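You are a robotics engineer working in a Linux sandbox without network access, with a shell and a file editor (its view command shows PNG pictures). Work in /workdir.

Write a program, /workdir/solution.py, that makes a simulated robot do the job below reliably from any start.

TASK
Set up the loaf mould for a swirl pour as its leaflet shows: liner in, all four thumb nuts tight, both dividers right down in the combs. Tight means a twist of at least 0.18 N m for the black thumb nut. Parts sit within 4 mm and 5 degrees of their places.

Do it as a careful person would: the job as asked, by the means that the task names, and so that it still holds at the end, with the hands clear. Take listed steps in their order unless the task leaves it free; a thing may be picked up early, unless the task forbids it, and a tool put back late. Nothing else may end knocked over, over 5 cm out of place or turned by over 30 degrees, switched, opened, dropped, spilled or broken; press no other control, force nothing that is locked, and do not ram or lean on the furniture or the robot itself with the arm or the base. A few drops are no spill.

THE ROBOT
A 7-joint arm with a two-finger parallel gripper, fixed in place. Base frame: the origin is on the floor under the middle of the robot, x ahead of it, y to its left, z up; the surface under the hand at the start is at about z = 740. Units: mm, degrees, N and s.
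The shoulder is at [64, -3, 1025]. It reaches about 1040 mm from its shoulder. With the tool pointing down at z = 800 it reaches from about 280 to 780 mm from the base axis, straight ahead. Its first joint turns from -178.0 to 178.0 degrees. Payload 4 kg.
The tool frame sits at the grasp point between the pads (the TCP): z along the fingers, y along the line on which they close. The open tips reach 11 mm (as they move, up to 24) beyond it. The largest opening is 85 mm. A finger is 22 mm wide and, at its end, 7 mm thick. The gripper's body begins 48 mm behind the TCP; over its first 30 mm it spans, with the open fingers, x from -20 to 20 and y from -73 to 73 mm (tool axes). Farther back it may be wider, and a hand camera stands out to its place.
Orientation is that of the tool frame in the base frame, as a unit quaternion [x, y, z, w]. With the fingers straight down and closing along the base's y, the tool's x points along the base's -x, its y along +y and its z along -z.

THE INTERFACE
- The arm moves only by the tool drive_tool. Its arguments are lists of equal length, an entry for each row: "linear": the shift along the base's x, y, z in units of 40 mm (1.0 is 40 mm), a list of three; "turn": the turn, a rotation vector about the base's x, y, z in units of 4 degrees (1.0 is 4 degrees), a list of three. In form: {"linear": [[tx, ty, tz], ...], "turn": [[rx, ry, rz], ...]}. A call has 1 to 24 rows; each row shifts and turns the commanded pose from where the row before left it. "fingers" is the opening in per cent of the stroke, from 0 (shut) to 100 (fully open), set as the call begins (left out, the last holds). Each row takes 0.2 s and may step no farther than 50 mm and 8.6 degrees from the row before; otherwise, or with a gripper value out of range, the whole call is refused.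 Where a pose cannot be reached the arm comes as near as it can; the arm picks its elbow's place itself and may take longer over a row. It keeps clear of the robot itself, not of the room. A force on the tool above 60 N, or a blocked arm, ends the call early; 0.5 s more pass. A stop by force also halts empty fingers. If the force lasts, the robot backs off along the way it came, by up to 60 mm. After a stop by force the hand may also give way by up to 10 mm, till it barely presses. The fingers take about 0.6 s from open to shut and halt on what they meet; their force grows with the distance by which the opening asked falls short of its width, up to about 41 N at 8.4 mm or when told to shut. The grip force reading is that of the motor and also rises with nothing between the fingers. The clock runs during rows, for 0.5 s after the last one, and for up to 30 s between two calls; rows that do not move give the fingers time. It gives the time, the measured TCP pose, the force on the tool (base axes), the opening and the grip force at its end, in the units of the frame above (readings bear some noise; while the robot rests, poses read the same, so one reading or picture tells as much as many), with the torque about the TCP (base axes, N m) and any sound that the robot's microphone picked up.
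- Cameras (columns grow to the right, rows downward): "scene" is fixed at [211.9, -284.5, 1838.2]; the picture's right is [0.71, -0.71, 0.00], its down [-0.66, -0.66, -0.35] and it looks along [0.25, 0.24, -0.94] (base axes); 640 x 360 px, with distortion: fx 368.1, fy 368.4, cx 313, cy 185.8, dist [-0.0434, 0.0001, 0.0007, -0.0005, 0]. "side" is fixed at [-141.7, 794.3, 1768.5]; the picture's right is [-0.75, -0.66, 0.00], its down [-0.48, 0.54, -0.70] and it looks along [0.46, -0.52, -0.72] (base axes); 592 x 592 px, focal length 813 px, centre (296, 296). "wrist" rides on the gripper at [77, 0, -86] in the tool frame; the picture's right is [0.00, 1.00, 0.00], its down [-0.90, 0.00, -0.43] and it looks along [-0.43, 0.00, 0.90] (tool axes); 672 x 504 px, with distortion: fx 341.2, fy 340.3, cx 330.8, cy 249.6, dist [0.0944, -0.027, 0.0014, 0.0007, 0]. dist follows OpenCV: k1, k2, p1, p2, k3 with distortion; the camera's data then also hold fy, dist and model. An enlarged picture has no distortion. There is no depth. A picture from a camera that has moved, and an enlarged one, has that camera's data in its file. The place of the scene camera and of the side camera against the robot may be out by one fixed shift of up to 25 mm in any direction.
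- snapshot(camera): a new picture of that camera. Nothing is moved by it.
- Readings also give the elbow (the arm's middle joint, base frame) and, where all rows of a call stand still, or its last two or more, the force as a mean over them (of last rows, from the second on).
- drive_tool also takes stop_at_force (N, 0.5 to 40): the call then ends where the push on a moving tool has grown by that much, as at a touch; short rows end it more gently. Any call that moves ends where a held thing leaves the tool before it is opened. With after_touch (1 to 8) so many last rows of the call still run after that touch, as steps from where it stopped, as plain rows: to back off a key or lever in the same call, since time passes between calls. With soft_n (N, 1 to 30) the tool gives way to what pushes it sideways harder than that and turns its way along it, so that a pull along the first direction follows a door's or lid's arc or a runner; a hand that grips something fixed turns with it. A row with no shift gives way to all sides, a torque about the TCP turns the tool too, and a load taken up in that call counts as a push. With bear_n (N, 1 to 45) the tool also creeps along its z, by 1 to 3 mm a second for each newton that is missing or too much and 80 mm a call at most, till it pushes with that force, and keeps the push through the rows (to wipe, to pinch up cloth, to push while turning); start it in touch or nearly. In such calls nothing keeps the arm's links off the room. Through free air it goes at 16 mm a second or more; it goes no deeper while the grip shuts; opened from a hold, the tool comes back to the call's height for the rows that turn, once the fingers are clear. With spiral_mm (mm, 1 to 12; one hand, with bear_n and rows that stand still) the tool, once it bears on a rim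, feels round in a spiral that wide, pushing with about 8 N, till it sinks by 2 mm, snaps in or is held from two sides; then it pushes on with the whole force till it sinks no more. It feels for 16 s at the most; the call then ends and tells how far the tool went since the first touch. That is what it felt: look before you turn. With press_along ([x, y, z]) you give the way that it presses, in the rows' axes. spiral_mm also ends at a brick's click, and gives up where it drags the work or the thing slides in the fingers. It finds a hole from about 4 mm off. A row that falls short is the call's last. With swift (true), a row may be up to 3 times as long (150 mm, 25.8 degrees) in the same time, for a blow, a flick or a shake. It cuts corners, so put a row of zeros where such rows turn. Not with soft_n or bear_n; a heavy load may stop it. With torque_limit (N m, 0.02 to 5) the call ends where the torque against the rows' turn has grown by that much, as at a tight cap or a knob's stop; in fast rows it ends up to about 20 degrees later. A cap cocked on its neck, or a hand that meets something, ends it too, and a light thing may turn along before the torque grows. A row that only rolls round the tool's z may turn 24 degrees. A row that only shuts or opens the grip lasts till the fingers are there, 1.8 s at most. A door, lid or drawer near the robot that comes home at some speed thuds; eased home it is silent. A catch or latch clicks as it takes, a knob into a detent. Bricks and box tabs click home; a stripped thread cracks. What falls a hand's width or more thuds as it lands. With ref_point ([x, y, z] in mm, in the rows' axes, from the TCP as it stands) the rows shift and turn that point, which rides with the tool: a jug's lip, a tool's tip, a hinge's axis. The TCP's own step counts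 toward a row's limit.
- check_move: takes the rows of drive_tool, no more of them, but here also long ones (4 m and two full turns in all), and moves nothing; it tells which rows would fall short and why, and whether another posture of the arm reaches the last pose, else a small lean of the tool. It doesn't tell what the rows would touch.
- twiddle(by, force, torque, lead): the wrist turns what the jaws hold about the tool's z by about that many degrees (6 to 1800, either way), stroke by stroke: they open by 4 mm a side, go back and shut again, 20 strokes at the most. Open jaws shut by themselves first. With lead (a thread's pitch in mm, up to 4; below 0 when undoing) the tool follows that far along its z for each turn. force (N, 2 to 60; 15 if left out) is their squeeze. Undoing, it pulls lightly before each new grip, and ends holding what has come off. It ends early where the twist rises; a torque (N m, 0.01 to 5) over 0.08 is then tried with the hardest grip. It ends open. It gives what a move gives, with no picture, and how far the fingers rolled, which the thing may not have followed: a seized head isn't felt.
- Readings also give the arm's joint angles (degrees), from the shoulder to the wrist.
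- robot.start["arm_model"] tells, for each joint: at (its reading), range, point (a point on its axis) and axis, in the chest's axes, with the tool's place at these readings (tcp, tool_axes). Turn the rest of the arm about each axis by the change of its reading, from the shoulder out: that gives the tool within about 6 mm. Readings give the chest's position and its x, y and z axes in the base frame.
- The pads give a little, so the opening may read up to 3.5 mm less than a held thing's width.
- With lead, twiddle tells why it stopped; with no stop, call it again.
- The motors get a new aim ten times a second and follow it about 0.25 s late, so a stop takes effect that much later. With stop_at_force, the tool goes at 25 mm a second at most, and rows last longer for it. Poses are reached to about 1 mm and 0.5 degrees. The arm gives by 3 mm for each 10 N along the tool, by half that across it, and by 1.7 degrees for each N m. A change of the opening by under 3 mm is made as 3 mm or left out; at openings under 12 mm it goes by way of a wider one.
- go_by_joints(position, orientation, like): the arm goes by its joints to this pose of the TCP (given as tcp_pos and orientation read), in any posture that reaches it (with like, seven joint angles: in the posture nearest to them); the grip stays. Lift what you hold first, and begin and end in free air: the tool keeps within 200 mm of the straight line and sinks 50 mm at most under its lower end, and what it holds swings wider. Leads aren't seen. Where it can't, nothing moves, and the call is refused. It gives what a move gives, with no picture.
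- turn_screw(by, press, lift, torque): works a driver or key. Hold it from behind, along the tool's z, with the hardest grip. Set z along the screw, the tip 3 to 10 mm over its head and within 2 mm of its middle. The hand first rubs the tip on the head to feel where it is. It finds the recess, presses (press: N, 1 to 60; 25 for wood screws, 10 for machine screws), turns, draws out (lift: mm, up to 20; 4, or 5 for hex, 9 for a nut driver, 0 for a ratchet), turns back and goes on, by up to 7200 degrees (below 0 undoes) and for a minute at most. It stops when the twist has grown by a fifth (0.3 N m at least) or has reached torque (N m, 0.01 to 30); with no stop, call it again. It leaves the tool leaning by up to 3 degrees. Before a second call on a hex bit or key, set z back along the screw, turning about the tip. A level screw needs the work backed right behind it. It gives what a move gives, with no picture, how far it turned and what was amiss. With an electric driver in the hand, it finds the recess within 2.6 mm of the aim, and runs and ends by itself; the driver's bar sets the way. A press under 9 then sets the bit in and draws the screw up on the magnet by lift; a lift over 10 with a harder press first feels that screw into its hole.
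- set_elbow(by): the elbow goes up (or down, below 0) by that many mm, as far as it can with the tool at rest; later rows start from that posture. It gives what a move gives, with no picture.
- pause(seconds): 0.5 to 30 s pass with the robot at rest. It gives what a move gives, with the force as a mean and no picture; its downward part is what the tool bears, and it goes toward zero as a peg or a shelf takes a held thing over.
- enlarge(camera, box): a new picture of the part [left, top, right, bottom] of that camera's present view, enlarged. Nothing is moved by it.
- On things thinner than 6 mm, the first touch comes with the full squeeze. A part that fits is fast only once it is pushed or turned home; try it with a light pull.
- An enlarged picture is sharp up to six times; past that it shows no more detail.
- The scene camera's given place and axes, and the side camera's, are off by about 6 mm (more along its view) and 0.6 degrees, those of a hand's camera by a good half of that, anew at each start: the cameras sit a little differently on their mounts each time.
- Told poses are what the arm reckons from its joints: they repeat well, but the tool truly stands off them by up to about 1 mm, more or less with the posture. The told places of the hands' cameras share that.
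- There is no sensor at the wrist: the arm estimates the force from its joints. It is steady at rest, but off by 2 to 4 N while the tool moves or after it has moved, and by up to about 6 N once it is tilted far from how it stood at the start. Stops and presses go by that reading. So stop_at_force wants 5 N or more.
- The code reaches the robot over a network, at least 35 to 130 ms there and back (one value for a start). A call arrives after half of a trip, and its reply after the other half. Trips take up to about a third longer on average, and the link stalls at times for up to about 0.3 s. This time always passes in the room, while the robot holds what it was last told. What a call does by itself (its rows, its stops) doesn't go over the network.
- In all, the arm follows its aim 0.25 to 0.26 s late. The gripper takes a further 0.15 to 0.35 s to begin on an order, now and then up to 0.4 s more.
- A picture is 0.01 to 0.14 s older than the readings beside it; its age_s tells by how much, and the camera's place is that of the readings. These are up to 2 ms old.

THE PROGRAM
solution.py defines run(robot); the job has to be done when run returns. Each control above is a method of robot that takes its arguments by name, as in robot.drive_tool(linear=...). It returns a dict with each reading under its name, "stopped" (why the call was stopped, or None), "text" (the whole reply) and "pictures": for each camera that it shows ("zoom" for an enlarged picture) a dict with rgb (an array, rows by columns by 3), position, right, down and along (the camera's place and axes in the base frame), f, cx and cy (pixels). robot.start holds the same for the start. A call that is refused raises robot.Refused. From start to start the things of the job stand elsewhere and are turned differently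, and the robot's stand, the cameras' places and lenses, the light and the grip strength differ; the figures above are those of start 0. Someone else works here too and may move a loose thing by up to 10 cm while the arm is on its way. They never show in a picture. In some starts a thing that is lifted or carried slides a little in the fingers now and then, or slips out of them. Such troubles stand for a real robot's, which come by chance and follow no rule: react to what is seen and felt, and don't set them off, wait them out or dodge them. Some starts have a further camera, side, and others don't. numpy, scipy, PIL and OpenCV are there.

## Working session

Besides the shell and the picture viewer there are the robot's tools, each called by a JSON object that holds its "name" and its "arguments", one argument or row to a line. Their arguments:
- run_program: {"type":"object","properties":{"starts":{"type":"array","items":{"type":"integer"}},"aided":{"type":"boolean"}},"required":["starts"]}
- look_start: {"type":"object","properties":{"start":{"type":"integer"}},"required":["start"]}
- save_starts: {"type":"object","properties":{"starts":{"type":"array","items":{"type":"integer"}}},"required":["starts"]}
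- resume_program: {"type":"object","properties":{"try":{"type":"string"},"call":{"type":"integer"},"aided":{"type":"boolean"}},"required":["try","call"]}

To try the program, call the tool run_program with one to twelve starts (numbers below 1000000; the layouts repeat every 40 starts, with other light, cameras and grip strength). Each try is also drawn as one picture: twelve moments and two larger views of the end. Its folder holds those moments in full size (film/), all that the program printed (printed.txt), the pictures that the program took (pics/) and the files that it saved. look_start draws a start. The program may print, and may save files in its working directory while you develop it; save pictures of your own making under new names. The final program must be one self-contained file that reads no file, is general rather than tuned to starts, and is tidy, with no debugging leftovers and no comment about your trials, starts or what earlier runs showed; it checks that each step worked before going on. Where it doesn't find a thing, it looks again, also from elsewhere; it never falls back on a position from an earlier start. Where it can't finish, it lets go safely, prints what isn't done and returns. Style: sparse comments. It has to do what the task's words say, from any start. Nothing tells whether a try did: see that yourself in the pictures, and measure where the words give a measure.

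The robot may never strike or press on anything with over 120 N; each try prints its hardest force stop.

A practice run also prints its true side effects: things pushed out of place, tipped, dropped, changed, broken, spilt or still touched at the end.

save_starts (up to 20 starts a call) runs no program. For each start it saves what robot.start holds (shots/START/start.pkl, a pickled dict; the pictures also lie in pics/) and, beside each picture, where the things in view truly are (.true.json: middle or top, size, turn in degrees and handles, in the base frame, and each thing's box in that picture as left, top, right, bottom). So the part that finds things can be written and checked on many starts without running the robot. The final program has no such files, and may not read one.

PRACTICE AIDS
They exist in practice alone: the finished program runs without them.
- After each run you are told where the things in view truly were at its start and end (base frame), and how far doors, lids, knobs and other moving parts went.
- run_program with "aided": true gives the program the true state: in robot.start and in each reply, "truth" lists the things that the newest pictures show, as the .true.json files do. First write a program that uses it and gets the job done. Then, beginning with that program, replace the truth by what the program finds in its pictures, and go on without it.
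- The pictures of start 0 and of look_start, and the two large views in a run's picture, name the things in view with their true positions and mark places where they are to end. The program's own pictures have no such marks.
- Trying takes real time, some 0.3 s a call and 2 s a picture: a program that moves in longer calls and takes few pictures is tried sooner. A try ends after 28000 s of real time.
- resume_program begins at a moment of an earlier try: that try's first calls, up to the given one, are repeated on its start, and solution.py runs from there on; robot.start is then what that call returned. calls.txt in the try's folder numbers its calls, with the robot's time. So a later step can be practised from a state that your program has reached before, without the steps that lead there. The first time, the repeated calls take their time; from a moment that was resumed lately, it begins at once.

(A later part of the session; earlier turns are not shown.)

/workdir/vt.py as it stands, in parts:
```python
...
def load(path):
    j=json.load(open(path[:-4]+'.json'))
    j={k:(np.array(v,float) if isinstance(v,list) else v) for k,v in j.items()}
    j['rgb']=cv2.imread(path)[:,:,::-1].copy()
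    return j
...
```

```bash
cd /workdir; cat src/c_vision.py src/cc_seek.py
```

```text
# ---------------------------------------------------------------- seeing

MOUNT = shift(76.85, 0, -86.35) @ ry(-25.51) @ rz(90)
ROUNDING = 0.5
WIDTHS = (6, 3, 2, 1.5)


def told_pose(picture):
    T = frame(picture['position'])
    axes = np.c_[picture['right'], picture['down'], picture['along']]
    T[:3, :3] = Rotation.from_matrix(axes).as_matrix()
    return T


def hidden(points, eye, solids):
    """Which points lie behind any of the solids (pose, boxes, margin) as seen from the eye."""
    out = np.zeros(len(points), bool)
    for T, boxes, margin in solids:
        origin = apply(inv(T), eye)
        ray = (apply(inv(T), points) - origin)[:, None]
        ray = np.where(abs(ray) < 1e-9, 1e-9, ray)
        a, b = (boxes[:, 0] - margin - origin) / ray, (boxes[:, 1] + margin - origin) / ray
        enter, leave = np.minimum(a, b).max(2), np.maximum(a, b).min(2)
        out |= ((enter < leave) & (enter < 1) & (leave > 0)).any(1)
    return out


class View:
    """A picture of the hand camera; `mend` is the camera's true pose against its told one."""

    def __init__(self, picture, gap, mend):
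        self.rgb = np.asarray(picture['rgb'])
        self.told = told_pose(picture)
        self.hand = self.told @ inv(MOUNT)
        self.cam = self.told @ mend
        self.f = np.array([picture['f'], picture.get('fy', picture['f'])])
        self.centre = np.array([picture['cx'], picture['cy']]) - 0.5
        self.dist = np.asarray(picture.get('dist', np.zeros(5)), float)
        self.gap = gap

    def from_hand(self):
        view = copy.copy(self)
        view.cam, view.hand = inv(self.hand) @ self.cam, SAME
        return view

    def colours(self, pixels):
        flat = pixels.reshape(len(pixels), -1, 2).astype(np.float32)
        rgb = cv2.remap(self.rgb.astype(np.float32), flat, None, cv2.INTER_LINEAR, borderMode=cv2.BORDER_REPLICATE)
        return rgb.reshape(*pixels.shape[:-1], 3)

    def project(self, points, cam=None):
        q = apply(inv(self.cam if cam is None else cam), points)
        z = np.maximum(q[..., 2], 1e-3)
        x, y = q[..., 0] / z, q[..., 1] / z
        k1, k2, p1, p2, k3 = self.dist
        r2 = np.minimum(x * x + y * y, 2)
        g = 1 + r2 * (k1 + r2 * (k2 + r2 * k3))
        return np.stack([x * g + 2 * p1 * x * y + p2 * (r2 + 2 * x * x),
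                         y * g + p1 * (r2 + 2 * y * y) + 2 * p2 * x * y], -1) * self.f + self.centre

    def inside(self, pixels, border):
        return ((pixels >= border) & (pixels <= np.array(self.rgb.shape[1::-1]) - 1 - border)).all(-1)

    def hand_mask(self, margin=1.5):
        mask = np.zeros(self.rgb.shape[:2], np.uint8)
        for lo, hi in hand_boxes(self.gap):
            steps = np.linspace(lo - margin, hi + margin, 5).T
            points = apply(self.hand, np.stack(np.meshgrid(*steps), -1).reshape(-1, 3))
            ahead = apply(inv(self.cam), points)[:, 2] > 10
            if ahead.sum() > 2:
                cv2.fillConvexPoly(mask, cv2.convexHull(self.project(points[ahead]).astype(np.int32)), 1)
        return mask

    def thrown_on(self, grid, margin):
        """The colours at a grid of points, and where neither the hand nor the picture's rim is within the margin."""
        pixel = self.project(grid).astype(np.float32)
        free = cv2.remap(1 - self.hand_mask(), pixel, None, cv2.INTER_NEAREST)
        return self.colours(pixel), cv2.erode(free, np.ones((margin, margin)))

    def outline(self, shape, T, solids):
        """Which of the shape's points show, their pixels, and the way their edges run there."""
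        points, eye = apply(T, shape.points), self.cam[:3, 3]
        pixel = self.project(points)
        tangent = unit(self.project(apply(T, shape.points + 0.3 * shape.along)) - pixel)
        seen = self.inside(pixel, 4) & shape.facing(apply(inv(T), eye))
        seen[seen] = ~hidden(points[seen], eye, solids + [(T, shape.boxes, -0.3 - shape.bevel)])
        return seen, pixel, tangent

    def edges(self, shape, T, width, solids):
        """Seeks the shape's outline within `width` px of where T puts it."""
        seen, pixel, tangent = self.outline(shape, T, solids + [(self.hand, hand_boxes(self.gap), 1.5)])
        normal = tangent[:, ::-1] * (1, -1)
        per_mm = ((self.project(apply(T, shape.points + 0.3 * shape.out)) - pixel) * normal).sum(1) / 0.3
        normal *= (np.where(per_mm < 0, -1, 1) * np.hypot(1, ROUNDING * per_mm))[:, None]
        steps = np.arange(-width - 2.5, width + 2.6, 0.25)
        grid = (pixel[:, None, None] + steps[:, None, None] * normal[:, None, None]
                + np.arange(-1.5, 2)[:, None] * tangent[:, None, None])
        profile = self.colours(grid).mean(2) @ shape.mixes.T
        fall = (-4 * gaussian_filter1d(profile, 2.5, axis=1, order=1)).max(2)
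        peak = (fall >= np.roll(fall, 1, 1)) & (fall > np.roll(fall, -1, 1)) & (abs(steps) <= width) & (fall > 5)
        worth = np.where(peak, np.sqrt(np.clip(fall, 0, 40)) * np.exp(-0.5 * (steps / width) ** 2), 0)
        best, row = np.clip(worth.argmax(1), 1, len(steps) - 2), np.arange(len(pixel))
        a, b, c = (fall[row, best + k] for k in (-1, 0, 1))
        offset = steps[best] + 0.125 * (a - c) / np.minimum(a - 2 * b + c, -1e-6)
        return seen, seen & peak.any(1), pixel + normal * offset[:, None], unit(normal) / norm(normal)[:, None]


def solve(misfit, x, mean, sigma, scale):
    """Robust Gauss-Newton steps on pixel misfits under a Gaussian prior."""
    for _ in range(4):
        r = misfit(x)
        J = np.stack([(misfit(x + 0.01 * e) - r) / 0.01 for e in np.eye(len(x))], 1)
        weight = 1 / (1 + (r / scale) ** 2) ** 2 / max(scale, 0.5) ** 2
        H = J.T @ (J * weight[:, None]) + np.diag(1 / sigma ** 2)
        x = x - np.linalg.solve(H, J.T @ (weight * r) + (x - mean) / sigma ** 2)
    return x, np.sqrt(np.diag(np.linalg.inv(H)))


class Fit:
    """Pose T of a rigid group of (shape, relative pose), fitted to its edges in some views."""

    def __init__(self, group, T, views, sigma, solids=(), widths=WIDTHS):
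        sigma, x = np.array(sigma, float), np.zeros(6)
        for width in widths:
            now, self.marks, seen, met = T @ frame(x[:3], x[3:]), [], [], []
            for i, (shape, rel) in enumerate(group):
                others = list(solids) + [(now @ r, s.boxes, -0.2) for k, (s, r) in enumerate(group) if k != i]
                for view in views:
                    visible, found, pixel, normal = view.edges(shape, now @ rel, width, others)
                    self.marks.append((view, apply(rel, shape.points[found]), pixel[found], normal[found]))
                    seen += list(shape.edge[visible] + 100 * i)
                    met += list(shape.edge[found] + 100 * i)

            def misfit(x):
                pose = T @ frame(x[:3], x[3:])
                return np.concatenate([((view.project(apply(pose, points)) - pixel) * normal).sum(1)
                                       for view, points, pixel, normal in self.marks])

            x, self.sigma = solve(misfit, x, np.zeros(6), sigma, width / 2.5)
        self.T = T @ frame(x[:3], x[3:])
        hit = np.array(met, int)[abs(misfit(x)) < 0.8]
        self.seen, self.share = len(seen), len(hit) / max(len(seen), 1)
        self.worth = len(hit) - len(seen) / 2
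        self.by_edge = np.mean([np.mean(hit == e) * len(hit) / seen.count(e) for e in set(seen)]) if len(hit) else 0.0


def level_grid(z, centre, radius, cell):
    steps = np.arange(-radius, radius, cell)
    return np.stack(np.meshgrid(centre[0] + steps, centre[1] + steps, [z]), -1)[:, :, 0]


def flat_slopes(views, mix, grid):
    """Edge directions of the views, thrown onto a level grid and averaged."""
    total, count = np.zeros(grid.shape[:2] + (2,), np.float32), np.zeros(grid.shape[:2], np.float32)
    for view in views:
        rgb, valid = view.thrown_on(grid, 5)
        slope = np.stack(np.gradient(cv2.GaussianBlur(rgb @ mix, (0, 0), 0.9))[::-1], -1)
        total += slope / (norm(slope) + 8)[..., None] * valid[..., None]
        count += valid
    return total / np.maximum(count, 1)[..., None]


def dark_spots(views, centre, radius):
    """Places on the table where at least two views show a dark spot of a nut's size, the clearest first."""
    grid = level_grid(TABLE_Z + 17, centre, radius, 2)
    least, count = np.full(grid.shape[:2], 9.0), np.zeros(grid.shape[:2])
    for view in views:
        rgb, valid = view.thrown_on(grid, 17)
        light = np.log(cv2.GaussianBlur(rgb.max(2), (0, 0), 2) + 10)
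        around = np.sort([np.roll(light, np.rint(step).astype(int), (0, 1)) for step in ring(12.5)], 0)[1]
        least = np.where(valid, np.minimum(least, around - cv2.GaussianBlur(light, (0, 0), 2)), least)
        count += valid
    least = cv2.GaussianBlur(np.where((count > 1) & (norm(grid[..., :2] - centre) < radius - 26), least, 0), (0, 0), 1.5)
    peaks = (least == cv2.dilate(least, np.ones((15, 15)))) & (least > 0.25)
    DBG[:] = [least, np.sort(-least[peaks])]
    return list(grid[peaks][np.argsort(-least[peaks])])


def search(shape, views, z, centre, radius, yaws, count=4, cell=1.5):
    """The best few level poses of the shape with its top at z, as (score, pose)."""
    half = int(norm(shape.points).max() / cell) + 2
    grid = level_grid(z, centre, radius + half * cell, cell)
    slopes = flat_slopes(views, shape.mixes[0], grid)
    size = len(slopes) - 2 * half
    along_x, along_y = slopes[..., 0].copy(), slopes[..., 1].copy()
    best, best_yaw = np.full((size, size), -1.0), np.zeros((size, size))
    for yaw in yaws:
        cells = np.rint(apply(rz(yaw), shape.points)[:, :2] / cell).astype(int) + half
        outward = apply(rz(yaw), shape.out)
        score = np.zeros((size, size), np.float32)
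        for edge in range(shape.edge[-1] + 1):
            members = np.flatnonzero(shape.edge == edge)
            across = cv2.addWeighted(along_x, -outward[members[0], 0], along_y, -outward[members[0], 1], 0)
            for i, j in cells[members]:
                score += across[j:j + size, i:i + size]
        best_yaw[score > best] = yaw
        best = np.maximum(best, score)
    found = []
    for _ in range(count):
        j, i = np.unravel_index(best.argmax(), best.shape)
        pose = frame(grid[j + half, i + half]) @ rz(best_yaw[j, i])
        found.append((best[j, i] / len(shape.points), pose))
        local = apply(inv(pose), grid[half:half + size, half:half + size])
        best[(abs(local[..., 0]) < shape.size[0] * 0.6) & (abs(local[..., 1]) < max(shape.size[1] * 0.6, 12))] = -1
    return found


def edge_windows(view, point, reach):
    """Sharp edges round a point in eight directions, as a window for each pixel: every second one within `reach`."""
    half = int(norm(view.project(point + 22 * view.cam[:3, 0]) - view.project(point))) + 2 * reach
    corner = np.rint(view.project(point)) - half
    patch = view.colours(corner + np.stack(np.meshgrid(*[np.arange(2 * half)] * 2), -1))
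    down, right = np.gradient(cv2.GaussianBlur(patch, (0, 0), 0.9), axis=(0, 1))
    full = np.hypot(norm(down), norm(right)) + 1e-3
    sharp = np.maximum(full - cv2.GaussianBlur(full, (0, 0), 2.5), 0)
    maps = [(norm(down * np.cos(a) - right * np.sin(a)) / full) ** 6 * sharp / (sharp + 3)
            for a in np.arange(8) * np.pi / 8]
    maps = np.array([cv2.GaussianBlur(cv2.dilate(m, np.ones((3, 3))), (0, 0), 1.2) for m in maps])
    return sliding_window_view(maps, (2 * reach + 1,) * 2, (1, 2))[..., ::2, ::2], corner + reach


def edge_maps(view, margin=1.5):
    """How clearly an edge runs through each pixel in each of eight directions, from 0 to 1; NaN on the hand."""
    down, right = np.gradient(cv2.GaussianBlur(view.rgb.astype(np.float32), (0, 0), 0.9), axis=(0, 1))
    full, maps = np.hypot(norm(down), norm(right)) + 1e-3, []
    for a in np.arange(8) * np.pi / 8:
        slope = full * (norm(down * np.cos(a) - right * np.sin(a)) / full) ** 6
        sharp = np.maximum(slope - cv2.GaussianBlur(slope, (0, 0), 2.5), 0)
        maps.append(cv2.GaussianBlur(cv2.dilate(sharp / (sharp + 3), np.ones((3, 3))), (0, 0), 0.8))
    return np.where(view.hand_mask(margin), np.nan, maps).astype(np.float32)


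def evidence(view, maps, points, along):
    """The maps' values where edges through these points would show, or NaN, and the edges' lengths in px."""
    pixel = view.project(points)
    tangent = view.project(points + along) - pixel
    way = np.rint(np.arctan2(tangent[..., 1], tangent[..., 0]) * 8 / np.pi).astype(int) % 8
    inside = view.inside(pixel, 2)
    i, j = np.moveaxis(np.rint(pixel * inside[..., None]).astype(int), -1, 0)
    return np.where(inside, maps[way, j, i], np.nan), norm(tangent)


def support(wire, poses, view, maps, par, marks=slice(None)):
    """For each pose, by how much the edges that would show are clearer than `par`."""
    turns, places = poses[:, :3, :3], poses[:, None, :3, 3]
    sight = unit((view.cam[:3, 3] - places) @ turns - wire.points[marks])
    shows = np.einsum('nmk,mfk->nmf', sight, wire.faces[marks]).max(2) > 0.03
    turned = [vectors[marks] @ turns.transpose(0, 2, 1) for vectors in (wire.points, wire.along)]
    value, length = evidence(view, maps, turned[0] + places, turned[1])
    return np.nansum((value - par) * shows * np.minimum(length * wire.spacing[marks], 4), 1)


def slide_of(wire, grip, views, slides):
    """Where a slab has slid to in the jaws, by those of its edges that stay put between views from the hand."""
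    maps = np.min([edge_maps(view, -3) for view in views], 0)
    ahead = apply(grip, wire.points)[:, 0] > -45
    corners = ahead & (abs(wire.along[:, 1]) > 0.9)
    shifts = np.array([[shift(x, 0, z) for x in slides[0]] for z in slides[1]])
    poses, costs = [], []
    for pitch in slides[2]:
        tried = shifts @ ry(pitch) @ grip
        cost = 0.5 * (norm(shifts[..., :3, 3]) + abs(pitch))
        worth = support(wire, tried.reshape(-1, 4, 4), views[0], maps, 0.2, corners).reshape(cost.shape) - cost
        best = np.arange(len(tried)), worth.argmax(1)
        poses.append(tried[best])
        costs.append(cost[best])
    poses = np.array([shift(0, y, 0) @ rx(roll) for y in (-.4, 0, .4) for roll in (-.5, 0, .5)])[:, None] @ np.concatenate(poses)
    worth = np.array([support(wire, some, views[0], maps, 0.3, ahead) - np.concatenate(costs) for some in poses])
    DBG[:] = [worth.max(), maps]
    return poses[np.unravel_index(worth.argmax(), worth.shape)]


def search_nut(views, point, spread):
    """The fit of a nut that lies any way up with its middle within `spread` of the point."""
    shifts = np.stack(np.meshgrid(*[np.arange(-s, s + 0.1, 0.7) for s in spread]), -1).reshape(-1, 3)
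    tables = []
    for view in views:
        moves = np.rint((view.project(point + shifts) - view.project(point)) / 2).astype(int)
        reach = abs(moves).max()
        tables.append((view, moves + reach, *edge_windows(view, point, 2 * reach)))
    found = []
    for tilt in np.arange(0, 181, 10):
        for yaw in np.linspace(0, 360, 1 + int(44 * np.sin(np.radians(tilt))), endpoint=False):
            T = frame(point) @ rz(yaw) @ ry(tilt) @ shift(0, 0, 6)
            score = np.zeros(len(shifts))
            for view, moves, windows, corner in tables:
                seen, pixel, tangent = view.outline(NUT, T, [])
                i, j = np.rint(pixel[seen] - corner).astype(int).T
                way = np.rint(np.arctan2(*tangent[seen].T[::-1]) * 8 / np.pi).astype(int) % 8
                score += (windows[way, j, i].sum(0) - 0.2 * len(way))[moves[:, 1], moves[:, 0]]
            found.append((score.max(), frame(shifts[score.argmax()]) @ T))
    best = []
    for _, T in sorted(found, key=lambda f: -f[0]):
        if len(best) < 4 and all(T[:3, 2] @ other[:3, 2] < 0.9 for other in best):
            best.append(T)
    fits = [Fit([(NUT, SAME)], T @ rz(spin), views, (1.5, 1.5, 1.5, 5, 5, 8), widths=(5, 3, 2, 2))
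            for T in best for spin in (0, 10, 20)]
    DBG[:] = fits
    return max(fits, key=lambda fit: fit.worth)
DBG = []


def calibrate(views, base):
    """The camera's mounting error and the base's pose, from views of the bare base."""
    x = np.zeros(12)
    sigma = np.array([20, 20, 20, 0.1, 0.1, 5, 4, 4, 5, 0.5, 0.5, 0.5])
    for width in (14, 8, 4, 2, 1.5):
        marks, seen = [], 0
        for view in views:
            view.cam = view.told @ frame(x[6:9], x[9:])
            visible, found, pixel, normal = view.edges(BASE, base @ frame(x[:3], x[3:6]), width, [])
            marks.append((view, BASE.points[found], pixel[found], normal[found]))
            seen += visible.sum()

        def misfit(x):
            pose, mend = base @ frame(x[:3], x[3:6]), frame(x[6:9], x[9:])
            return np.concatenate([((view.project(apply(pose, points), view.told @ mend) - pixel) * normal).sum(1)
                                   for view, points, pixel, normal in marks])

        x, _ = solve(misfit, x, np.zeros(12), sigma, width / 2.5)
    return frame(x[6:9], x[9:]), base @ frame(x[:3], x[3:6]), (abs(misfit(x)) < 0.8).sum() / max(seen, 1)


HUES = {LONG: ((.01, .04), (.16, .25)), SHORT: ((.01, .04), (.16, .25)), LINER: ((.05, -.7), (.6, -.06)),
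        COMB: ((.2, -.08), (.9, .09)), DIVIDER: ((-.04, -.05), (.045, .07))}


def hue_mask(view, shape):
    """Where the picture has the shape's colour, by its shares of red over green and of green over blue."""
    rgb = cv2.GaussianBlur(view.rgb.astype(np.float32), (0, 0), 1) + 3
    hue, (least, most) = -np.diff(rgb) / rgb.sum(2, keepdims=True), HUES[shape]
    return ((hue > least) & (hue < most)).all(2).astype(np.uint8)


def near_edges(view, solids):
    """Where the picture would show an edge of the solids."""
    mask, pairs = np.zeros(view.rgb.shape[:2], np.uint8), [(i, i + k) for i in range(8) for k in (1, 2, 4) if not i & k]
    for T, boxes, _ in solids:
        ends = apply(T, corners(boxes)).reshape(-1, 8, 3)[:, pairs].reshape(-1, 2, 3)
        cv2.polylines(mask, np.rint(view.project(np.linspace(ends[:, 0], ends[:, 1], 9, axis=1))).astype(np.int32), False, 1, 2)
    return mask


def picture_edges(view, mask):
    """The straight edges that lie partly within a picture's mask, each as the rays to its two ends."""
    lines = []
    for mix, offset in (((.4, .4, .2), 0), ((.7, -.7, 0), 100)):
        grey = np.clip(cv2.GaussianBlur(view.rgb @ np.float32(mix), (0, 0), 0.7) + offset, 0, 255).astype(np.uint8)
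        found = cv2.createLineSegmentDetector().detect(grey)[0]
        lines += [] if found is None else list(found.reshape(-1, 2, 2))
    lines = np.array(lines).reshape(-1, 2, 2)
    i, j = np.linspace(lines[:, 0], lines[:, 1], 12)[2:-2].astype(int).T
    lines = lines[(norm(lines[:, 1] - lines[:, 0]) > 16) & ((mask > view.hand_mask(3))[j, i].mean(1) > 0.3)]
    if not len(lines):
        return np.zeros((0, 2, 3))
    flat = cv2.undistortPoints(((lines - view.centre) / view.f).reshape(-1, 1, 2), np.eye(3), view.dist)
    return np.dstack([flat.reshape(-1, 2, 2), np.ones((len(lines), 2))]) @ view.cam[:3, :3].T


def within(points, solids, margin):
    out = np.zeros(points.shape[:-1], bool)
    for T, boxes, *_ in solids:
        local = apply(inv(T), points)[..., None, :]
        out |= ((local > boxes[:, 0] - margin) & (local < boxes[:, 1] + margin)).all(-1).any(-1)
    return out


def edges_in_space(views, masks, maps, region, known, longest, count=30):
    """The clearest straight edges (pairs of points) in the region that are no part of the known solids."""
    rays = [picture_edges(view, mask > near_edges(view, known)) for view, mask in zip(views, masks)]
    edges, worths = [], []
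    for i, j in itertools.combinations(range(len(views)), 2):
        eyes = views[i].cam[:3, 3], views[j].cam[:3, 3]
        m, n = (unit(np.cross(r[:, 0], r[:, 1])) for r in (rays[i], rays[j]))
        a, b = np.nonzero(abs(m @ n.T) < 0.99)
        ends = np.concatenate([eye + r * ((plane @ (other - eye))[:, None] / (r * plane[:, None]).sum(2))[..., None]
                               for eye, other, r, plane in ((*eyes, rays[i][a], n[b]), (*eyes[::-1], rays[j][b], m[a]))], 1)
        ends = ends[within(ends, [region], 0).all(1)]
        way = unit(ends[:, 1] - ends[:, 0])
        reach = (ends * way[:, None]).sum(2)
        overlap = np.minimum(reach[:, 1], reach[:, 2:].max(1)) - np.maximum(reach[:, 0], reach[:, 2:].min(1))
        ends = np.take_along_axis(ends, reach.argsort(1)[:, [0, 3], None], 1)
        keep = (overlap > 12) & (np.ptp(reach, axis=1) < longest)
        points, way = np.linspace(ends[keep, 0], ends[keep, 1], 12, axis=1), way[keep]
        others = [evidence(views[k], maps[k], points, way[:, None])[0] for k in range(len(views)) if k not in (i, j)]
        worth = np.nansum(np.array(others) - 0.25, (0, 2)) * np.sqrt(overlap[keep])
        new = within(points, known, 2.5).mean(1) < 0.7
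        edges += list(ends[keep][new])
        worths += list(worth[new])
    best = []
    for k in np.argsort(worths)[::-1]:
        if len(best) < count and worths[k] > 0 and all(min(abs(edges[k] - e).max(), abs(edges[k][::-1] - e).max()) > 5 for e in best):
            best.append(edges[k])
    return best


def poses_along(shape, ends):
    """The poses that lay an edge of the shape along this one, corner to corner."""
    way, length = unit(ends[1] - ends[0]), norm(ends[1] - ends[0])
    rolls, poses = np.array([rx(a) for a in range(0, 360, 3)]), []
    for end, x in zip(ends, (way, -way)):
        y = unit(np.cross(x, (0.01, 0.02, 1)))
        corner = frame(end)
        corner[:3, :3] = np.c_[x, y, np.cross(x, y)]
        for a, b, m, _ in shape.wire.lines:
            if norm(b - a) > max(length - 6, 50):
                for start, along in ((a, unit(b - a)), (b, unit(a - b))):
                    own = frame(start)
                    own[:3, :3] = np.c_[along, m, np.cross(along, m)]
                    poses.append(corner @ rolls @ inv(own))
    return np.concatenate(poses) if poses else np.zeros((0, 4, 4))


def hue_share(shape, T, views, known):
    """How much of what would show of the shape has its colour."""
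    steps = np.array([p for p in itertools.product((0, .15, .4, .6, .85, 1), repeat=3) if sum(u % 1 == 0 for u in p) == 1])
    points, hits = apply(T, np.concatenate([lo + (hi - lo) * steps for lo, hi in shape.boxes])), []
    for view in views:
        pixel = view.project(points)
        solids = known + [(T, shape.boxes, -0.1), (view.hand, hand_boxes(view.gap), 3)]
        i, j = pixel[view.inside(pixel, 2) & ~hidden(points, view.cam[:3, 3], solids)].astype(int).T
        hits += list(hue_mask(view, shape)[j, i])
    return np.count_nonzero(hits) / max(len(hits), 20)


def fit_any_way(shape, T, views, solids, sigma=(4, 3, 3, 3, 2, 2)):
    """The fit of all the shape's edges near T; turned over only where that fits clearly better."""
    fits = [Fit([(shape.wire, SAME)], T @ flip, views, sigma, solids, (5, 3, 2, 1.5)) for flip in shape.flips]
    DBG[:] = fits
    return max(fits, key=lambda fit: fit.worth + 5 * (fit is fits[0]))


def search_any_way(shape, views, region, solids, possible):
    """Likely poses of the shape, lying any way up, along the edges that the known solids do not account for."""
    wire, masks = shape.wire, [cv2.dilate(hue_mask(view, shape), np.ones((7, 7))) for view in views]
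    maps = [edge_maps(view) * mask for view, mask in zip(views, masks)]

    def best(poses, count, marks=slice(None)):
        worth = sum(support(wire, poses, view, m, 0.25, marks) for view, m in zip(views, maps))
        return poses[np.argsort(-worth)[:count]], worth.max()

    found, distinct = [], []
    for edge in edges_in_space(views, masks, maps, region, solids, shape.size[0] + 6):
        poses = poses_along(shape, edge)
        poses = poses[possible(poses)] if len(poses) else poses
        if len(poses):
            poses, _ = best(poses, 150, slice(None, None, len(wire.points) // 30))
            slides = np.array([frame(unit(edge[1] - edge[0]) * d) for d in np.arange(-60, 61, 2)])
            poses, worth = best((slides[:, None] @ best(poses, 4)[0]).reshape(-1, 4, 4), 1)
            found.append((worth, poses[0]))
    for _, T in sorted(found, key=lambda f: -f[0]):
        if all(norm(((T - other) @ shape.middle)[:3, 3]) > 6 for other in distinct):
            distinct.append(T)
    return distinct[:7]
```

```bash
cd /workdir; ls resume.pkl 2>/dev/null; for d in runs/037*/; do echo "== $d"; awk '/SAVE done11/{f=1} f' $d/log.txt | grep -E "again divider|placed divider|ledge|height|SAVE" | sed 's/ sg\[[^]]*\]//' | cut -c1-200; done
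```

```text
== runs/037_start105/
 2521 #795 SAVE done11 795
 2546 #816 SAVE held11 816
 2561 #821 ledge -0.8373212305843083
 2599 #835 height 2.5048721974544037
 2612 #836 height push 2.5951154116903723
 2624 #844 placed divider [-0.71 -0.01  1.46][-0.12  0.16 -0.04] [516.80 -122.21 865.32 y88.77 t0.33] sh0.80/0.86/110 TRUTH [-0.5 -0.1 -1.3] tilt 0/0.3 yaw -91.0
 2624 #844 SAVE done12 844
 2635 #850   again divider [-0.25  0.35  0.08] 0.54/94 TRUTH [-0.5 -0.6  0. ] tilt 0/0.1 yaw -91.0
 2651 #864 SAVE held12 864
 2665 #869 ledge -1.7116490941807285
 2703 #883 height 2.857017799775363
 2715 #884 height push 2.4594045662420854
 2726 #892 placed divider [-0.34 -0.06  0.87][-0.12  0.13 -0.06] [496.81 -121.88 864.46 y88.76 t0.27] sh0.78/0.85/110 TRUTH [ 0.1 -0.1 -0.5] tilt 0/0.3 yaw -91.0
 2727 #892 SAVE done13 892
 2735 #898   again divider [-0.04 -2.45  0.09] 0.77/94 TRUTH [0.1 2.8 0.2] tilt 4/0.1 yaw -91.0
 2735 #898   again divider [0.01 0.12 0.06] 0.67/89 TRUTH [ 0.4 -0.2  0.2] tilt 0/0.1 yaw -91.0
== runs/037_start110/
 2333 #720 SAVE done11 720
 2361 #741 SAVE held11 741
 2375 #746 ledge -0.6848686579656089
 2414 #760 height 3.0885695713753307
 2425 #761 height push 3.1577442074258926
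 2435 #769 placed divider [ 0.26 -0.37  1.43][-0.13  0.04 -0.09] [458.67 -74.26 864.07 y87.44 t0.11] sh0.85/0.92/116 TRUTH [ 0.3 -0.2 -0.1] tilt 0/0.1 yaw -93.0
 2435 #769 SAVE done12 769
 2445 #775   again divider [ 0.22  0.29 -0.13] 0.58/90 TRUTH [-0.2 -1.   1.2] tilt 0/0.1 yaw -93.0
 2462 #789 SAVE held12 789
 2476 #794 ledge -0.6051850067380826
 2513 #808 height 2.963672546564794
 2526 #809 height push 2.8064576818885456
 2538 #817 placed divider [-0.38  0.21  1.4 ][-0.15  0.01  0.02] [438.09 -73.96 864.02 y87.53 t0.10] sh0.91/0.95/116 TRUTH [-0.   0.2 -0. ] tilt 0/0.1 yaw -93.0
 2538 #817 SAVE done13 817
 2549 #823   again divider [ 0.48 -1.23 -0.18] 0.30/90 TRUTH [-0.7  4.3  1.4] tilt 8/0.1 yaw -93.0
 2549 #823   again divider [ 0.13  0.23 -0.18] 0.99/90 TRUTH [-0.2 -0.4  1.4] tilt 0/0.1 yaw -93.0
== runs/037_start111/
 2306 #700 SAVE done11 700
 2334 #721 SAVE held11 721
 2348 #726 ledge -0.47118046619957
 2386 #740 height 2.9326136664960387
 2399 #741 height push 2.8773921394381716
 2410 #749 placed divider [-0.19  0.24  1.59][-0.1  -0.2  -0.16] [472.67 -75.15 864.34 y78.14 t0.24] sh0.83/0.90/116 TRUTH [ 0.  -0.2 -0.3] tilt 0/0.2 yaw 78.0
 2410 #749 SAVE done12 749
 2420 #755   again divider [ 0.22  0.06 -0.28] 0.76/90 TRUTH [-0.1 -0.6  1. ] tilt 0/0.1 yaw 78.0
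 2437 #769 SAVE held12 769
 2451 #774 ledge -0.975284669295803
 2493 #788 height -0.3259233795792653
 2504 #796 placed divider [-0.19 -0.27  1.47][-0.13 -0.07  0.02] [453.27 -71.37 864.14 y78.30 t0.20] sh0.91/0.95/116 TRUTH [-0.6 -0.7 -0.1] tilt 0/0.2 yaw 78.0
 2504 #796 SAVE done13 796
 2514 #802   again divider [-0.22 -1.55 -0.36] 0.36/90 TRUTH [-0.6  3.8  1.3] tilt 8/0.1 yaw 78.0
 2514 #802   again divider [-0.13  0.28 -0.22] 0.83/90 TRUTH [-0.6 -1.2  1.1] tilt 0/0.1 yaw 78.0
== runs/037_start113/
 2235 #675 SAVE done11 675
 2262 #696 SAVE held11 696
 2277 #701 ledge 0.10480315877458679
 2317 #715 height 2.818989752142116
 2329 #716 height push 2.6516854860859382
 2339 #724 placed divider [-0.19  0.32  1.44][ 0.06 -0.29  0.13] [484.83 -83.99 865.27 y-87.22 t0.29] sh0.80/0.89/116 TRUTH [ 0.8  0.1 -1.3] tilt 0/0.3 yaw -87.0
 2339 #724 SAVE done12 724
 2350 #730   again divider [-0.18  0.18  0.6 ] 0.77/90 TRUTH [ 1.3  0.6 -0.1] tilt 0/0.0 yaw -87.0
 2366 #744 SAVE held12 744
 2382 #749 ledge -1.2829614050191935
 2424 #763 height 2.6134605479504813
 2436 #764 height push 2.4468696534615475
 2448 #772 placed divider [-0.32  0.25  1.35][ 0.03 -0.12  0.14] [464.88 -84.70 865.07 y-87.18 t0.18] sh0.80/0.89/116 TRUTH [ 1.2  0.  -1.1] tilt 0/0.2 yaw -87.0
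 2449 #772 SAVE done13 772
 2459 #778   again divider [ 0.04 -3.25  0.23] 0.98/90 TRUTH [ 1.2 -5.8  0.3] tilt 8/0.0 yaw -87.0
 2459 #778   again divider [-0.01  0.36  0.41] 0.94/84 TRUTH [1.6 0.6 0.2] tilt 0/0.0 yaw -87.0
== runs/037_start114/
 2112 #643 SAVE done11 643
 2137 #664 SAVE held11 664
 2151 #669 ledge -2.1005212512096705
 2190 #683 height 1.5788185785448832
 2201 #691 placed divider [-0.01  0.09  1.66][ 0.15 -0.2  -0.01] [523.33 -148.95 864.46 y-90.16 t0.42] sh0.80/0.89/116 TRUTH [-0.3  1.6 -0.5] tilt 0/0.4 yaw -90.0
 2201 #691 SAVE done12 691
 2210 #697   again divider [-0.09  0.06  0.36] 0.61/88 TRUTH [-0.   1.8  1. ] tilt 0/0.2 yaw -90.0
 2228 #711 SAVE held12 711
 2243 #716 ledge -0.7709220048415659
 2284 #730 height 3.0590358188958646
 2297 #731 height push 3.0848445157468802
 2311 #739 placed divider [1.12 0.26 0.98][ 0.15 -0.13 -0.05] [503.53 -150.39 863.85 y-90.16 t0.34] sh0.82/0.90/116 TRUTH [-0.7  1.4  0.1] tilt 0/0.3 yaw -90.0
 2311 #739 SAVE done13 739
 2321 #745   again divider [-0.12 -1.3   0.26] 0.38/88 TRUTH [-0.2 -2.5  1.1] tilt 8/0.2 yaw -90.0
 2321 #745   again divider [-0.64  0.08  0.52] 0.90/88 TRUTH [-1.   1.5  0.9] tilt 0/0.2 yaw -90.0
== runs/037_start119/
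 2130 #681 SAVE done11 681
 2214 #747 SAVE held11 747
 2223 #751 ledge -0.8625823376799815
 2257 #765 height 3.0005963697773126
 2269 #766 height push 1.6327449112257284
 2281 #774 placed divider [-1.6   0.05  1.56][-0.01 -0.02 -0.07] [444.82 46.72 863.97 y-91.38 t0.03] sh0.78/0.88/116 TRUTH [ 0.7 -0.8  0. ] tilt 0/0.0 yaw -91.0
 2281 #774 SAVE done12 774
 2294 #780   again divider [-0.06 -0.08 -0.13] 0.76/88 TRUTH [ 0.6 -1.2  1.4] tilt 0/0.1 yaw -91.0
 2366 #834 SAVE held12 834
 2374 #838 ledge 0.102075766127939
 2412 #852 height 2.206246151196126
 2423 #853 height push 1.5375314184790625
 2434 #861 placed divider [-1.08  0.24  1.56][ 0.02  0.   -0.04] [425.03 46.36 864.04 y-91.37 t0.10] sh0.79/0.88/116 TRUTH [ 0.4 -1.1 -0. ] tilt 0/0.1 yaw -91.0
 2434 #861 SAVE done13 861
 2446 #867   again divider [-0.07 -3.38 -0.26] 0.85/88 TRUTH [ 0.7 -7.4  1.5] tilt 8/0.1 yaw -91.0
 2446 #867   again divider [-0.25  0.12 -0.12] 0.78/82 TRUTH [ 0.4 -1.1  1.3] tilt 0/0.1 yaw -91.0
== runs/037_start120/
 2399 #742 SAVE done11 742
 2426 #763 SAVE held11 763
 2438 #768 ledge -0.03416011476360836
 2476 #782 height 2.0112691082363483
 2488 #783 height push 1.9045131476367914
 2501 #791 placed divider [ 0.87 -0.06  1.68][-0.07  0.05 -0.13] [484.28 -31.51 863.55 y84.38 t0.07] sh0.80/0.89/116 TRUTH [-0.5 -0.7  0.4] tilt 0/0.1 yaw 84.0
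 2501 #791 SAVE done12 791
 2512 #797   again divider [-0.21 -0.27 -0.22] 0.76/88 TRUTH [-0.4 -0.5  1.9] tilt 0/0.1 yaw 84.0
 2529 #811 SAVE held12 811
 2544 #816 ledge -0.9785502006238289
 2584 #830 height 1.9591296202125221
 2594 #838 placed divider [-0.09 -0.11  1.76][-0.06  0.05  0.  ] [464.05 -30.77 863.59 y84.49 t0.13] sh0.80/0.89/116 TRUTH [-0.2 -0.9  0.4] tilt 0/0.1 yaw 85.0
 2594 #838 SAVE done13 838
 2604 #844   again divider [-0.99 -0.72 -0.41] 0.30/88 TRUTH [0.2 4.5 2.1] tilt 8/0.1 yaw 84.0
 2604 #844   again divider [-0.34  0.26 -0.25] 0.89/90 TRUTH [-0.1 -0.7  2. ] tilt 0/0.1 yaw 85.0
== runs/037_start121/
 2319 #687 SAVE done11 687
 2347 #708 SAVE held11 708
 2361 #713 ledge 1.6363207197280758
 2403 #727 height 3.3585538931089616
 2416 #728 height push 3.3232038066160925
 2428 #736 placed divider [-0.05  0.23  1.4 ][-0.09  0.13 -0.13] [632.10 -36.95 864.96 y91.88 t0.11] sh0.80/0.89/116 TRUTH [ 0.   0.2 -1. ] tilt 0/0.1 yaw -88.0
 2428 #736 SAVE done12 736
 2436 #742   again divider [0.02 0.12 0.42] 0.78/92 TRUTH [-0.  -0.6  0.3] tilt 0/0.0 yaw -88.0
 2453 #756 SAVE held12 756
 2469 #761 ledge -0.20784921036630521
 2510 #775 height 1.7188515888589393
 2521 #783 placed divider [-0.4  -0.22  1.46][-0.08  0.12 -0.12] [612.51 -37.62 864.76 y91.88 t0.15] sh0.80/0.89/116 TRUTH [-0.3 -0.4 -0.8] tilt 0/0.2 yaw -88.0
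 2521 #783 SAVE done13 783
 2530 #789   again divider [-0.13 -3.69  0.01] 0.91/92 TRUTH [-0.1  6.   0.9] tilt 8/0.0 yaw -88.0
 2530 #789   again divider [0.08 0.23 0.14] 0.91/87 TRUTH [-0.5 -1.3  0.7] tilt 0/0.0 yaw -88.0
```

```bash
cd /workdir; ls shots/0 shots/0/pics; python3 -c "
import json,glob
f=sorted(glob.glob('shots/0/pics/*side*.true.json'))[0]
d=json.load(open(f))
print(type(d), d.keys() if isinstance(d,dict) else '')
for t in (d['things'] if isinstance(d,dict) else d): print({k:v for k,v in t.items() if k not in('box',)})
for k in d:
    if k!='things': print(k,str(d[k])[:1500])
"; ls runs/037_start121 | grep -v -E "^(view|m[0-9]|f[0-9]|h[0-9]|r[0-9]|s[0-9]|p[0-9]|n[0-9])" | head -40
```

```text
shots/0:
pics
start.pkl

shots/0/pics:
000_scene.json
000_scene.png
000_scene.true.json
000_side.json
000_side.png
000_side.true.json
000_wrist.json
000_wrist.png
000_wrist.true.json
<class 'dict'> dict_keys(['time_s', 'things'])
{'name': 'grooved mould base', 'centre': [476.0, -32.0, 798.0], 'size': [330.0, 150.0, 117.0], 'yaw': -95.0, 'tilt': 0, 'foot_top_z': [740.0, 857.0]}
{'name': 'purple mould liner', 'centre': [452.0, -275.0, 787.0], 'size': [77.0, 245.0, 73.0], 'yaw': -90.0, 'tilt': 0, 'foot_top_z': [751.0, 824.0]}
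{'name': 'long mould wall', 'centre': [419.0, 380.0, 789.0], 'size': [290.0, 12.0, 77.0], 'yaw': 1.0, 'tilt': 0, 'foot_top_z': [751.0, 828.0]}
{'name': 'short mould wall', 'centre': [356.0, 186.0, 785.0], 'size': [12.0, 74.0, 69.0], 'yaw': -89.0, 'tilt': 0, 'foot_top_z': [751.0, 820.0]}
{'name': 'red comb clamp', 'centre': [369.0, -373.0, 758.0], 'size': [51.0, 144.0, 14.0], 'yaw': -90.0, 'tilt': 0, 'foot_top_z': [751.0, 765.0]}
{'name': 'swirl divider', 'centre': [420.0, 284.0, 801.0], 'size': [223.0, 3.0, 100.0], 'yaw': 1.0, 'tilt': 2, 'foot_top_z': [751.0, 851.0]}
{'name': 'long mould wall', 'centre': [419.0, 330.0, 789.0], 'size': [290.0, 12.0, 77.0], 'yaw': 1.0, 'tilt': 0, 'foot_top_z': [751.0, 828.0]}
{'name': 'short mould wall', 'centre': [486.0, 188.0, 785.0], 'size': [12.0, 74.0, 69.0], 'yaw': -89.0, 'tilt': 0, 'foot_top_z': [751.0, 820.0]}
{'name': 'red comb clamp', 'centre': [535.0, -373.0, 758.0], 'size': [51.0, 144.0, 14.0], 'yaw': -90.0, 'tilt': 0, 'foot_top_z': [751.0, 765.0]}
{'name': 'swirl divider', 'centre': [420.0, 239.0, 801.0], 'size': [223.0, 3.0, 100.0], 'yaw': 1.0, 'tilt': 2, 'foot_top_z': [751.0, 851.0]}
{'name': 'black thumb nut', 'centre': [364.0, -438.0, 758.0], 'size': [28.0, 28.0, 15.0], 'yaw': -76.0, 'tilt': 0, 'foot_top_z': [751.0, 766.0]}
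{'name': 'black thumb nut', 'centre': [417.0, -447.0, 758.0], 'size': [28.0, 28.0, 15.0], 'yaw': 0.0, 'tilt': 0, 'foot_top_z': [751.0, 766.0]}
{'name': 'black thumb nut', 'centre': [499.0, -483.0, 752.0], 'size': [28.0, 28.0, 15.0], 'yaw': 162.0, 'tilt': 60, 'foot_top_z': [733.0, 772.0]}
{'name': 'black thumb nut', 'centre': [558.0, -487.0, 750.0], 'size': [28.0, 28.0, 15.0], 'yaw': -63.0, 'tilt': 33, 'foot_top_z': [735.0, 765.0]}
{'name': 'slotted parts board', 'centre': [420.0, 282.0, 753.0], 'size': [250.0, 320.0, 27.0], 'yaw': -89.0, 'tilt': 0, 'foot_top_z': [740.0, 767.0]}
time_s 0.0
calls.txt
film
film.png
log.txt
pics
printed.txt
solution.py
st_done1.pkl
st_done11.pkl
st_done12.pkl
st_done13.pkl
st_done2.pkl
st_done3.pkl
st_done4.pkl
st_done5.pkl
st_done6.pkl
st_done7.pkl
st_done9.pkl
st_down-1.pkl
st_down1.pkl
st_held0.pkl
st_held1.pkl
st_held11.pkl
st_held12.pkl
st_held2.pkl
st_held3.pkl
st_held4.pkl
st_held5.pkl
st_held6.pkl
```

View /workdir/runs/037_start121/film.png

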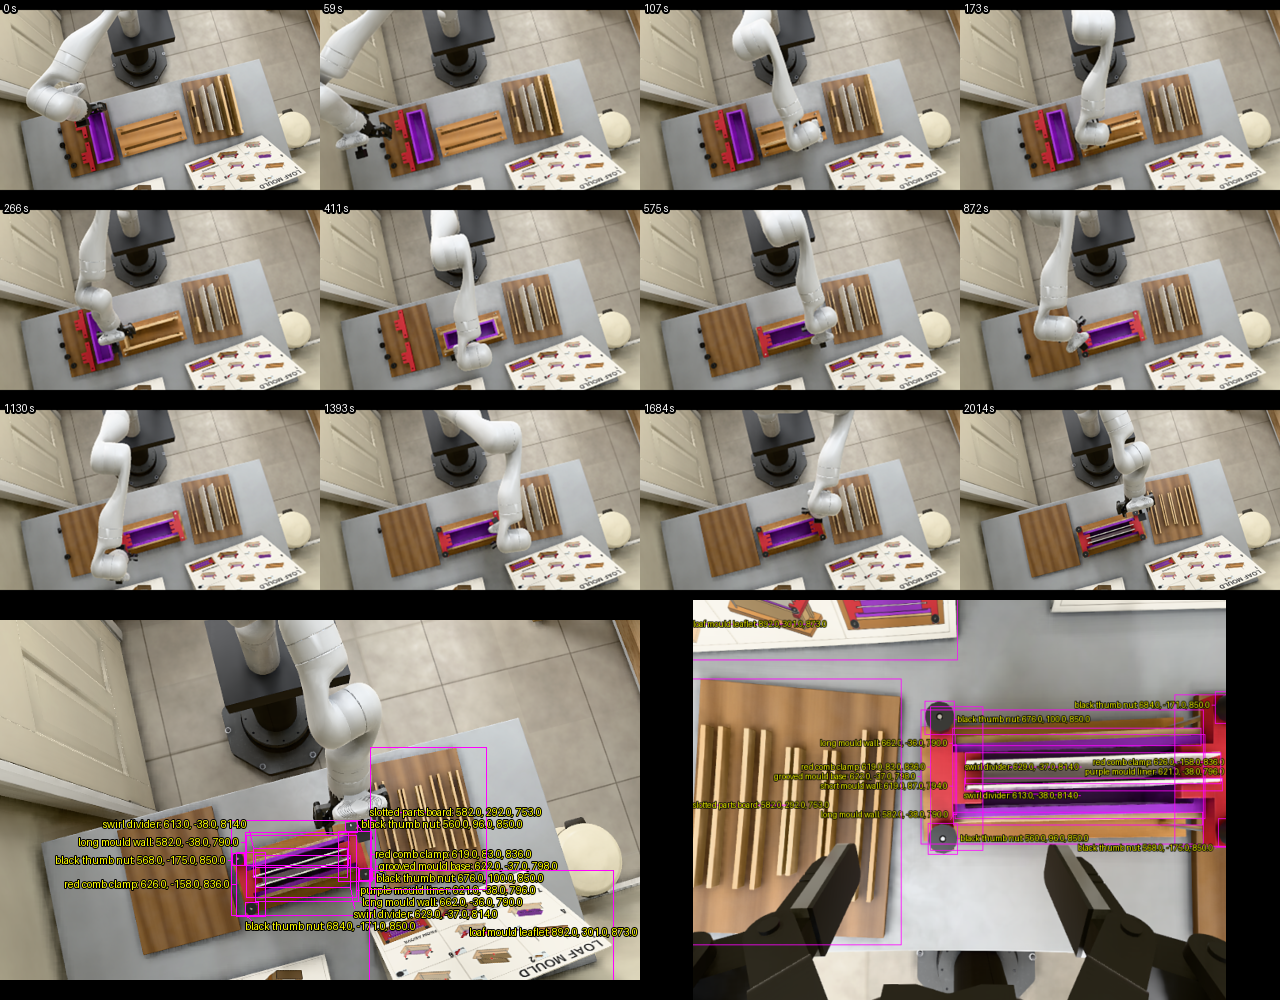

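```bash
cd /workdir; ls runs/037_start121/film; grep -E "turned" runs/037_start121/log.txt | cut -c1-200; grep -n -i "twidd" runs/037_start121/log.txt | tail -3 | cut -c1-500; cat runs/037_start121/printed.txt
```

```text
00_0s.png
01_59s.png
02_107s.png
03_173s.png
04_266s.png
05_411s.png
06_575s.png
07_872s.png
08_1130s.png
09_1393s.png
10_1684s.png
11_2014s.png
  784 #408 turned 1980 0.1 930.0 6 None
  866 #409 turned 1980 0.1 720.0 5 None
  911 #410 turned 1980 0.1 330.0 3 None
 1066 #457 turned 1980 0.1 950.0 6 None
 1181 #458 turned 1980 0.1 900.0 6 None
 1216 #459 turned 1980 0.1 130.0 3 None
 1270 #468 turned 1800 0.1 202.0 3 the twist at the wrist rose to the torque asked for
 1355 #477 turned 1800 0.32 230.0 6 the twist at the wrist rose to the torque asked for
 1389 #486 turned 1800 0.32 54.0 2 the twist at the wrist rose to the torque asked for
 1418 #495 turned 1800 0.32 21.0 2 the twist at the wrist rose to the torque asked for
 1590 #560 turned 1980 0.1 940.0 6 None
 1700 #561 turned 1980 0.1 890.0 6 None
 1739 #562 turned 1980 0.1 150.0 3 None
 1978 #638 turned 1980 0.1 960.0 6 None
 2079 #639 turned 1980 0.1 900.0 6 None
 2106 #640 turned 1980 0.1 120.0 2 None
 2154 #649 turned 1800 0.1 190.0 3 the twist at the wrist rose to the torque asked for
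 2244 #658 turned 1800 0.32 220.0 5 the twist at the wrist rose to the torque asked for
 2276 #667 turned 1800 0.32 1.0 2 the twist at the wrist rose to the torque asked for
 2309 #676 turned 1800 0.32 2.0 2 the twist at the wrist rose to the torque asked for
634: 2244 #658    . twidd 0  {'by': 1800.0, 'force': 15, 'torque': 0.32, 'lead': 1.0} t 1791.2 p 675.9 100.2 871.2 F 1.0 -0.6 -0.5 M 0.19 0.07 -0.03 g 40.8 0.0 j 13 51 9 59 -7 71 -14 fingers rolled: 220.0 strokes: 5 stopped: the twist at the wrist rose to the torque asked for
643: 2276 #667    . twidd 0  {'by': 1800.0, 'force': 15, 'torque': 0.32, 'lead': 1.0} t 1814.4 p 559.0 95.6 870.9 F 0.3 -0.8 0.2 M 0.3 -0.11 0.0 g 41.1 0.2 j 11 37 1 88 -1 55 34 fingers rolled: 1.0 strokes: 2 stopped: the twist at the wrist rose to the torque asked for
652: 2309 #676    . twidd 0  {'by': 1800.0, 'force': 15, 'torque': 0.32, 'lead': 1.0} t 1836.2 p 675.7 99.7 871.4 F 1.4 -1.8 0.8 M 0.48 0.24 0.14 g 41.1 0.0 j 10 51 2 58 -1 71 33 fingers rolled: 2.0 strokes: 2 stopped: the twist at the wrist rose to the torque asked for
The mould is set up.
```

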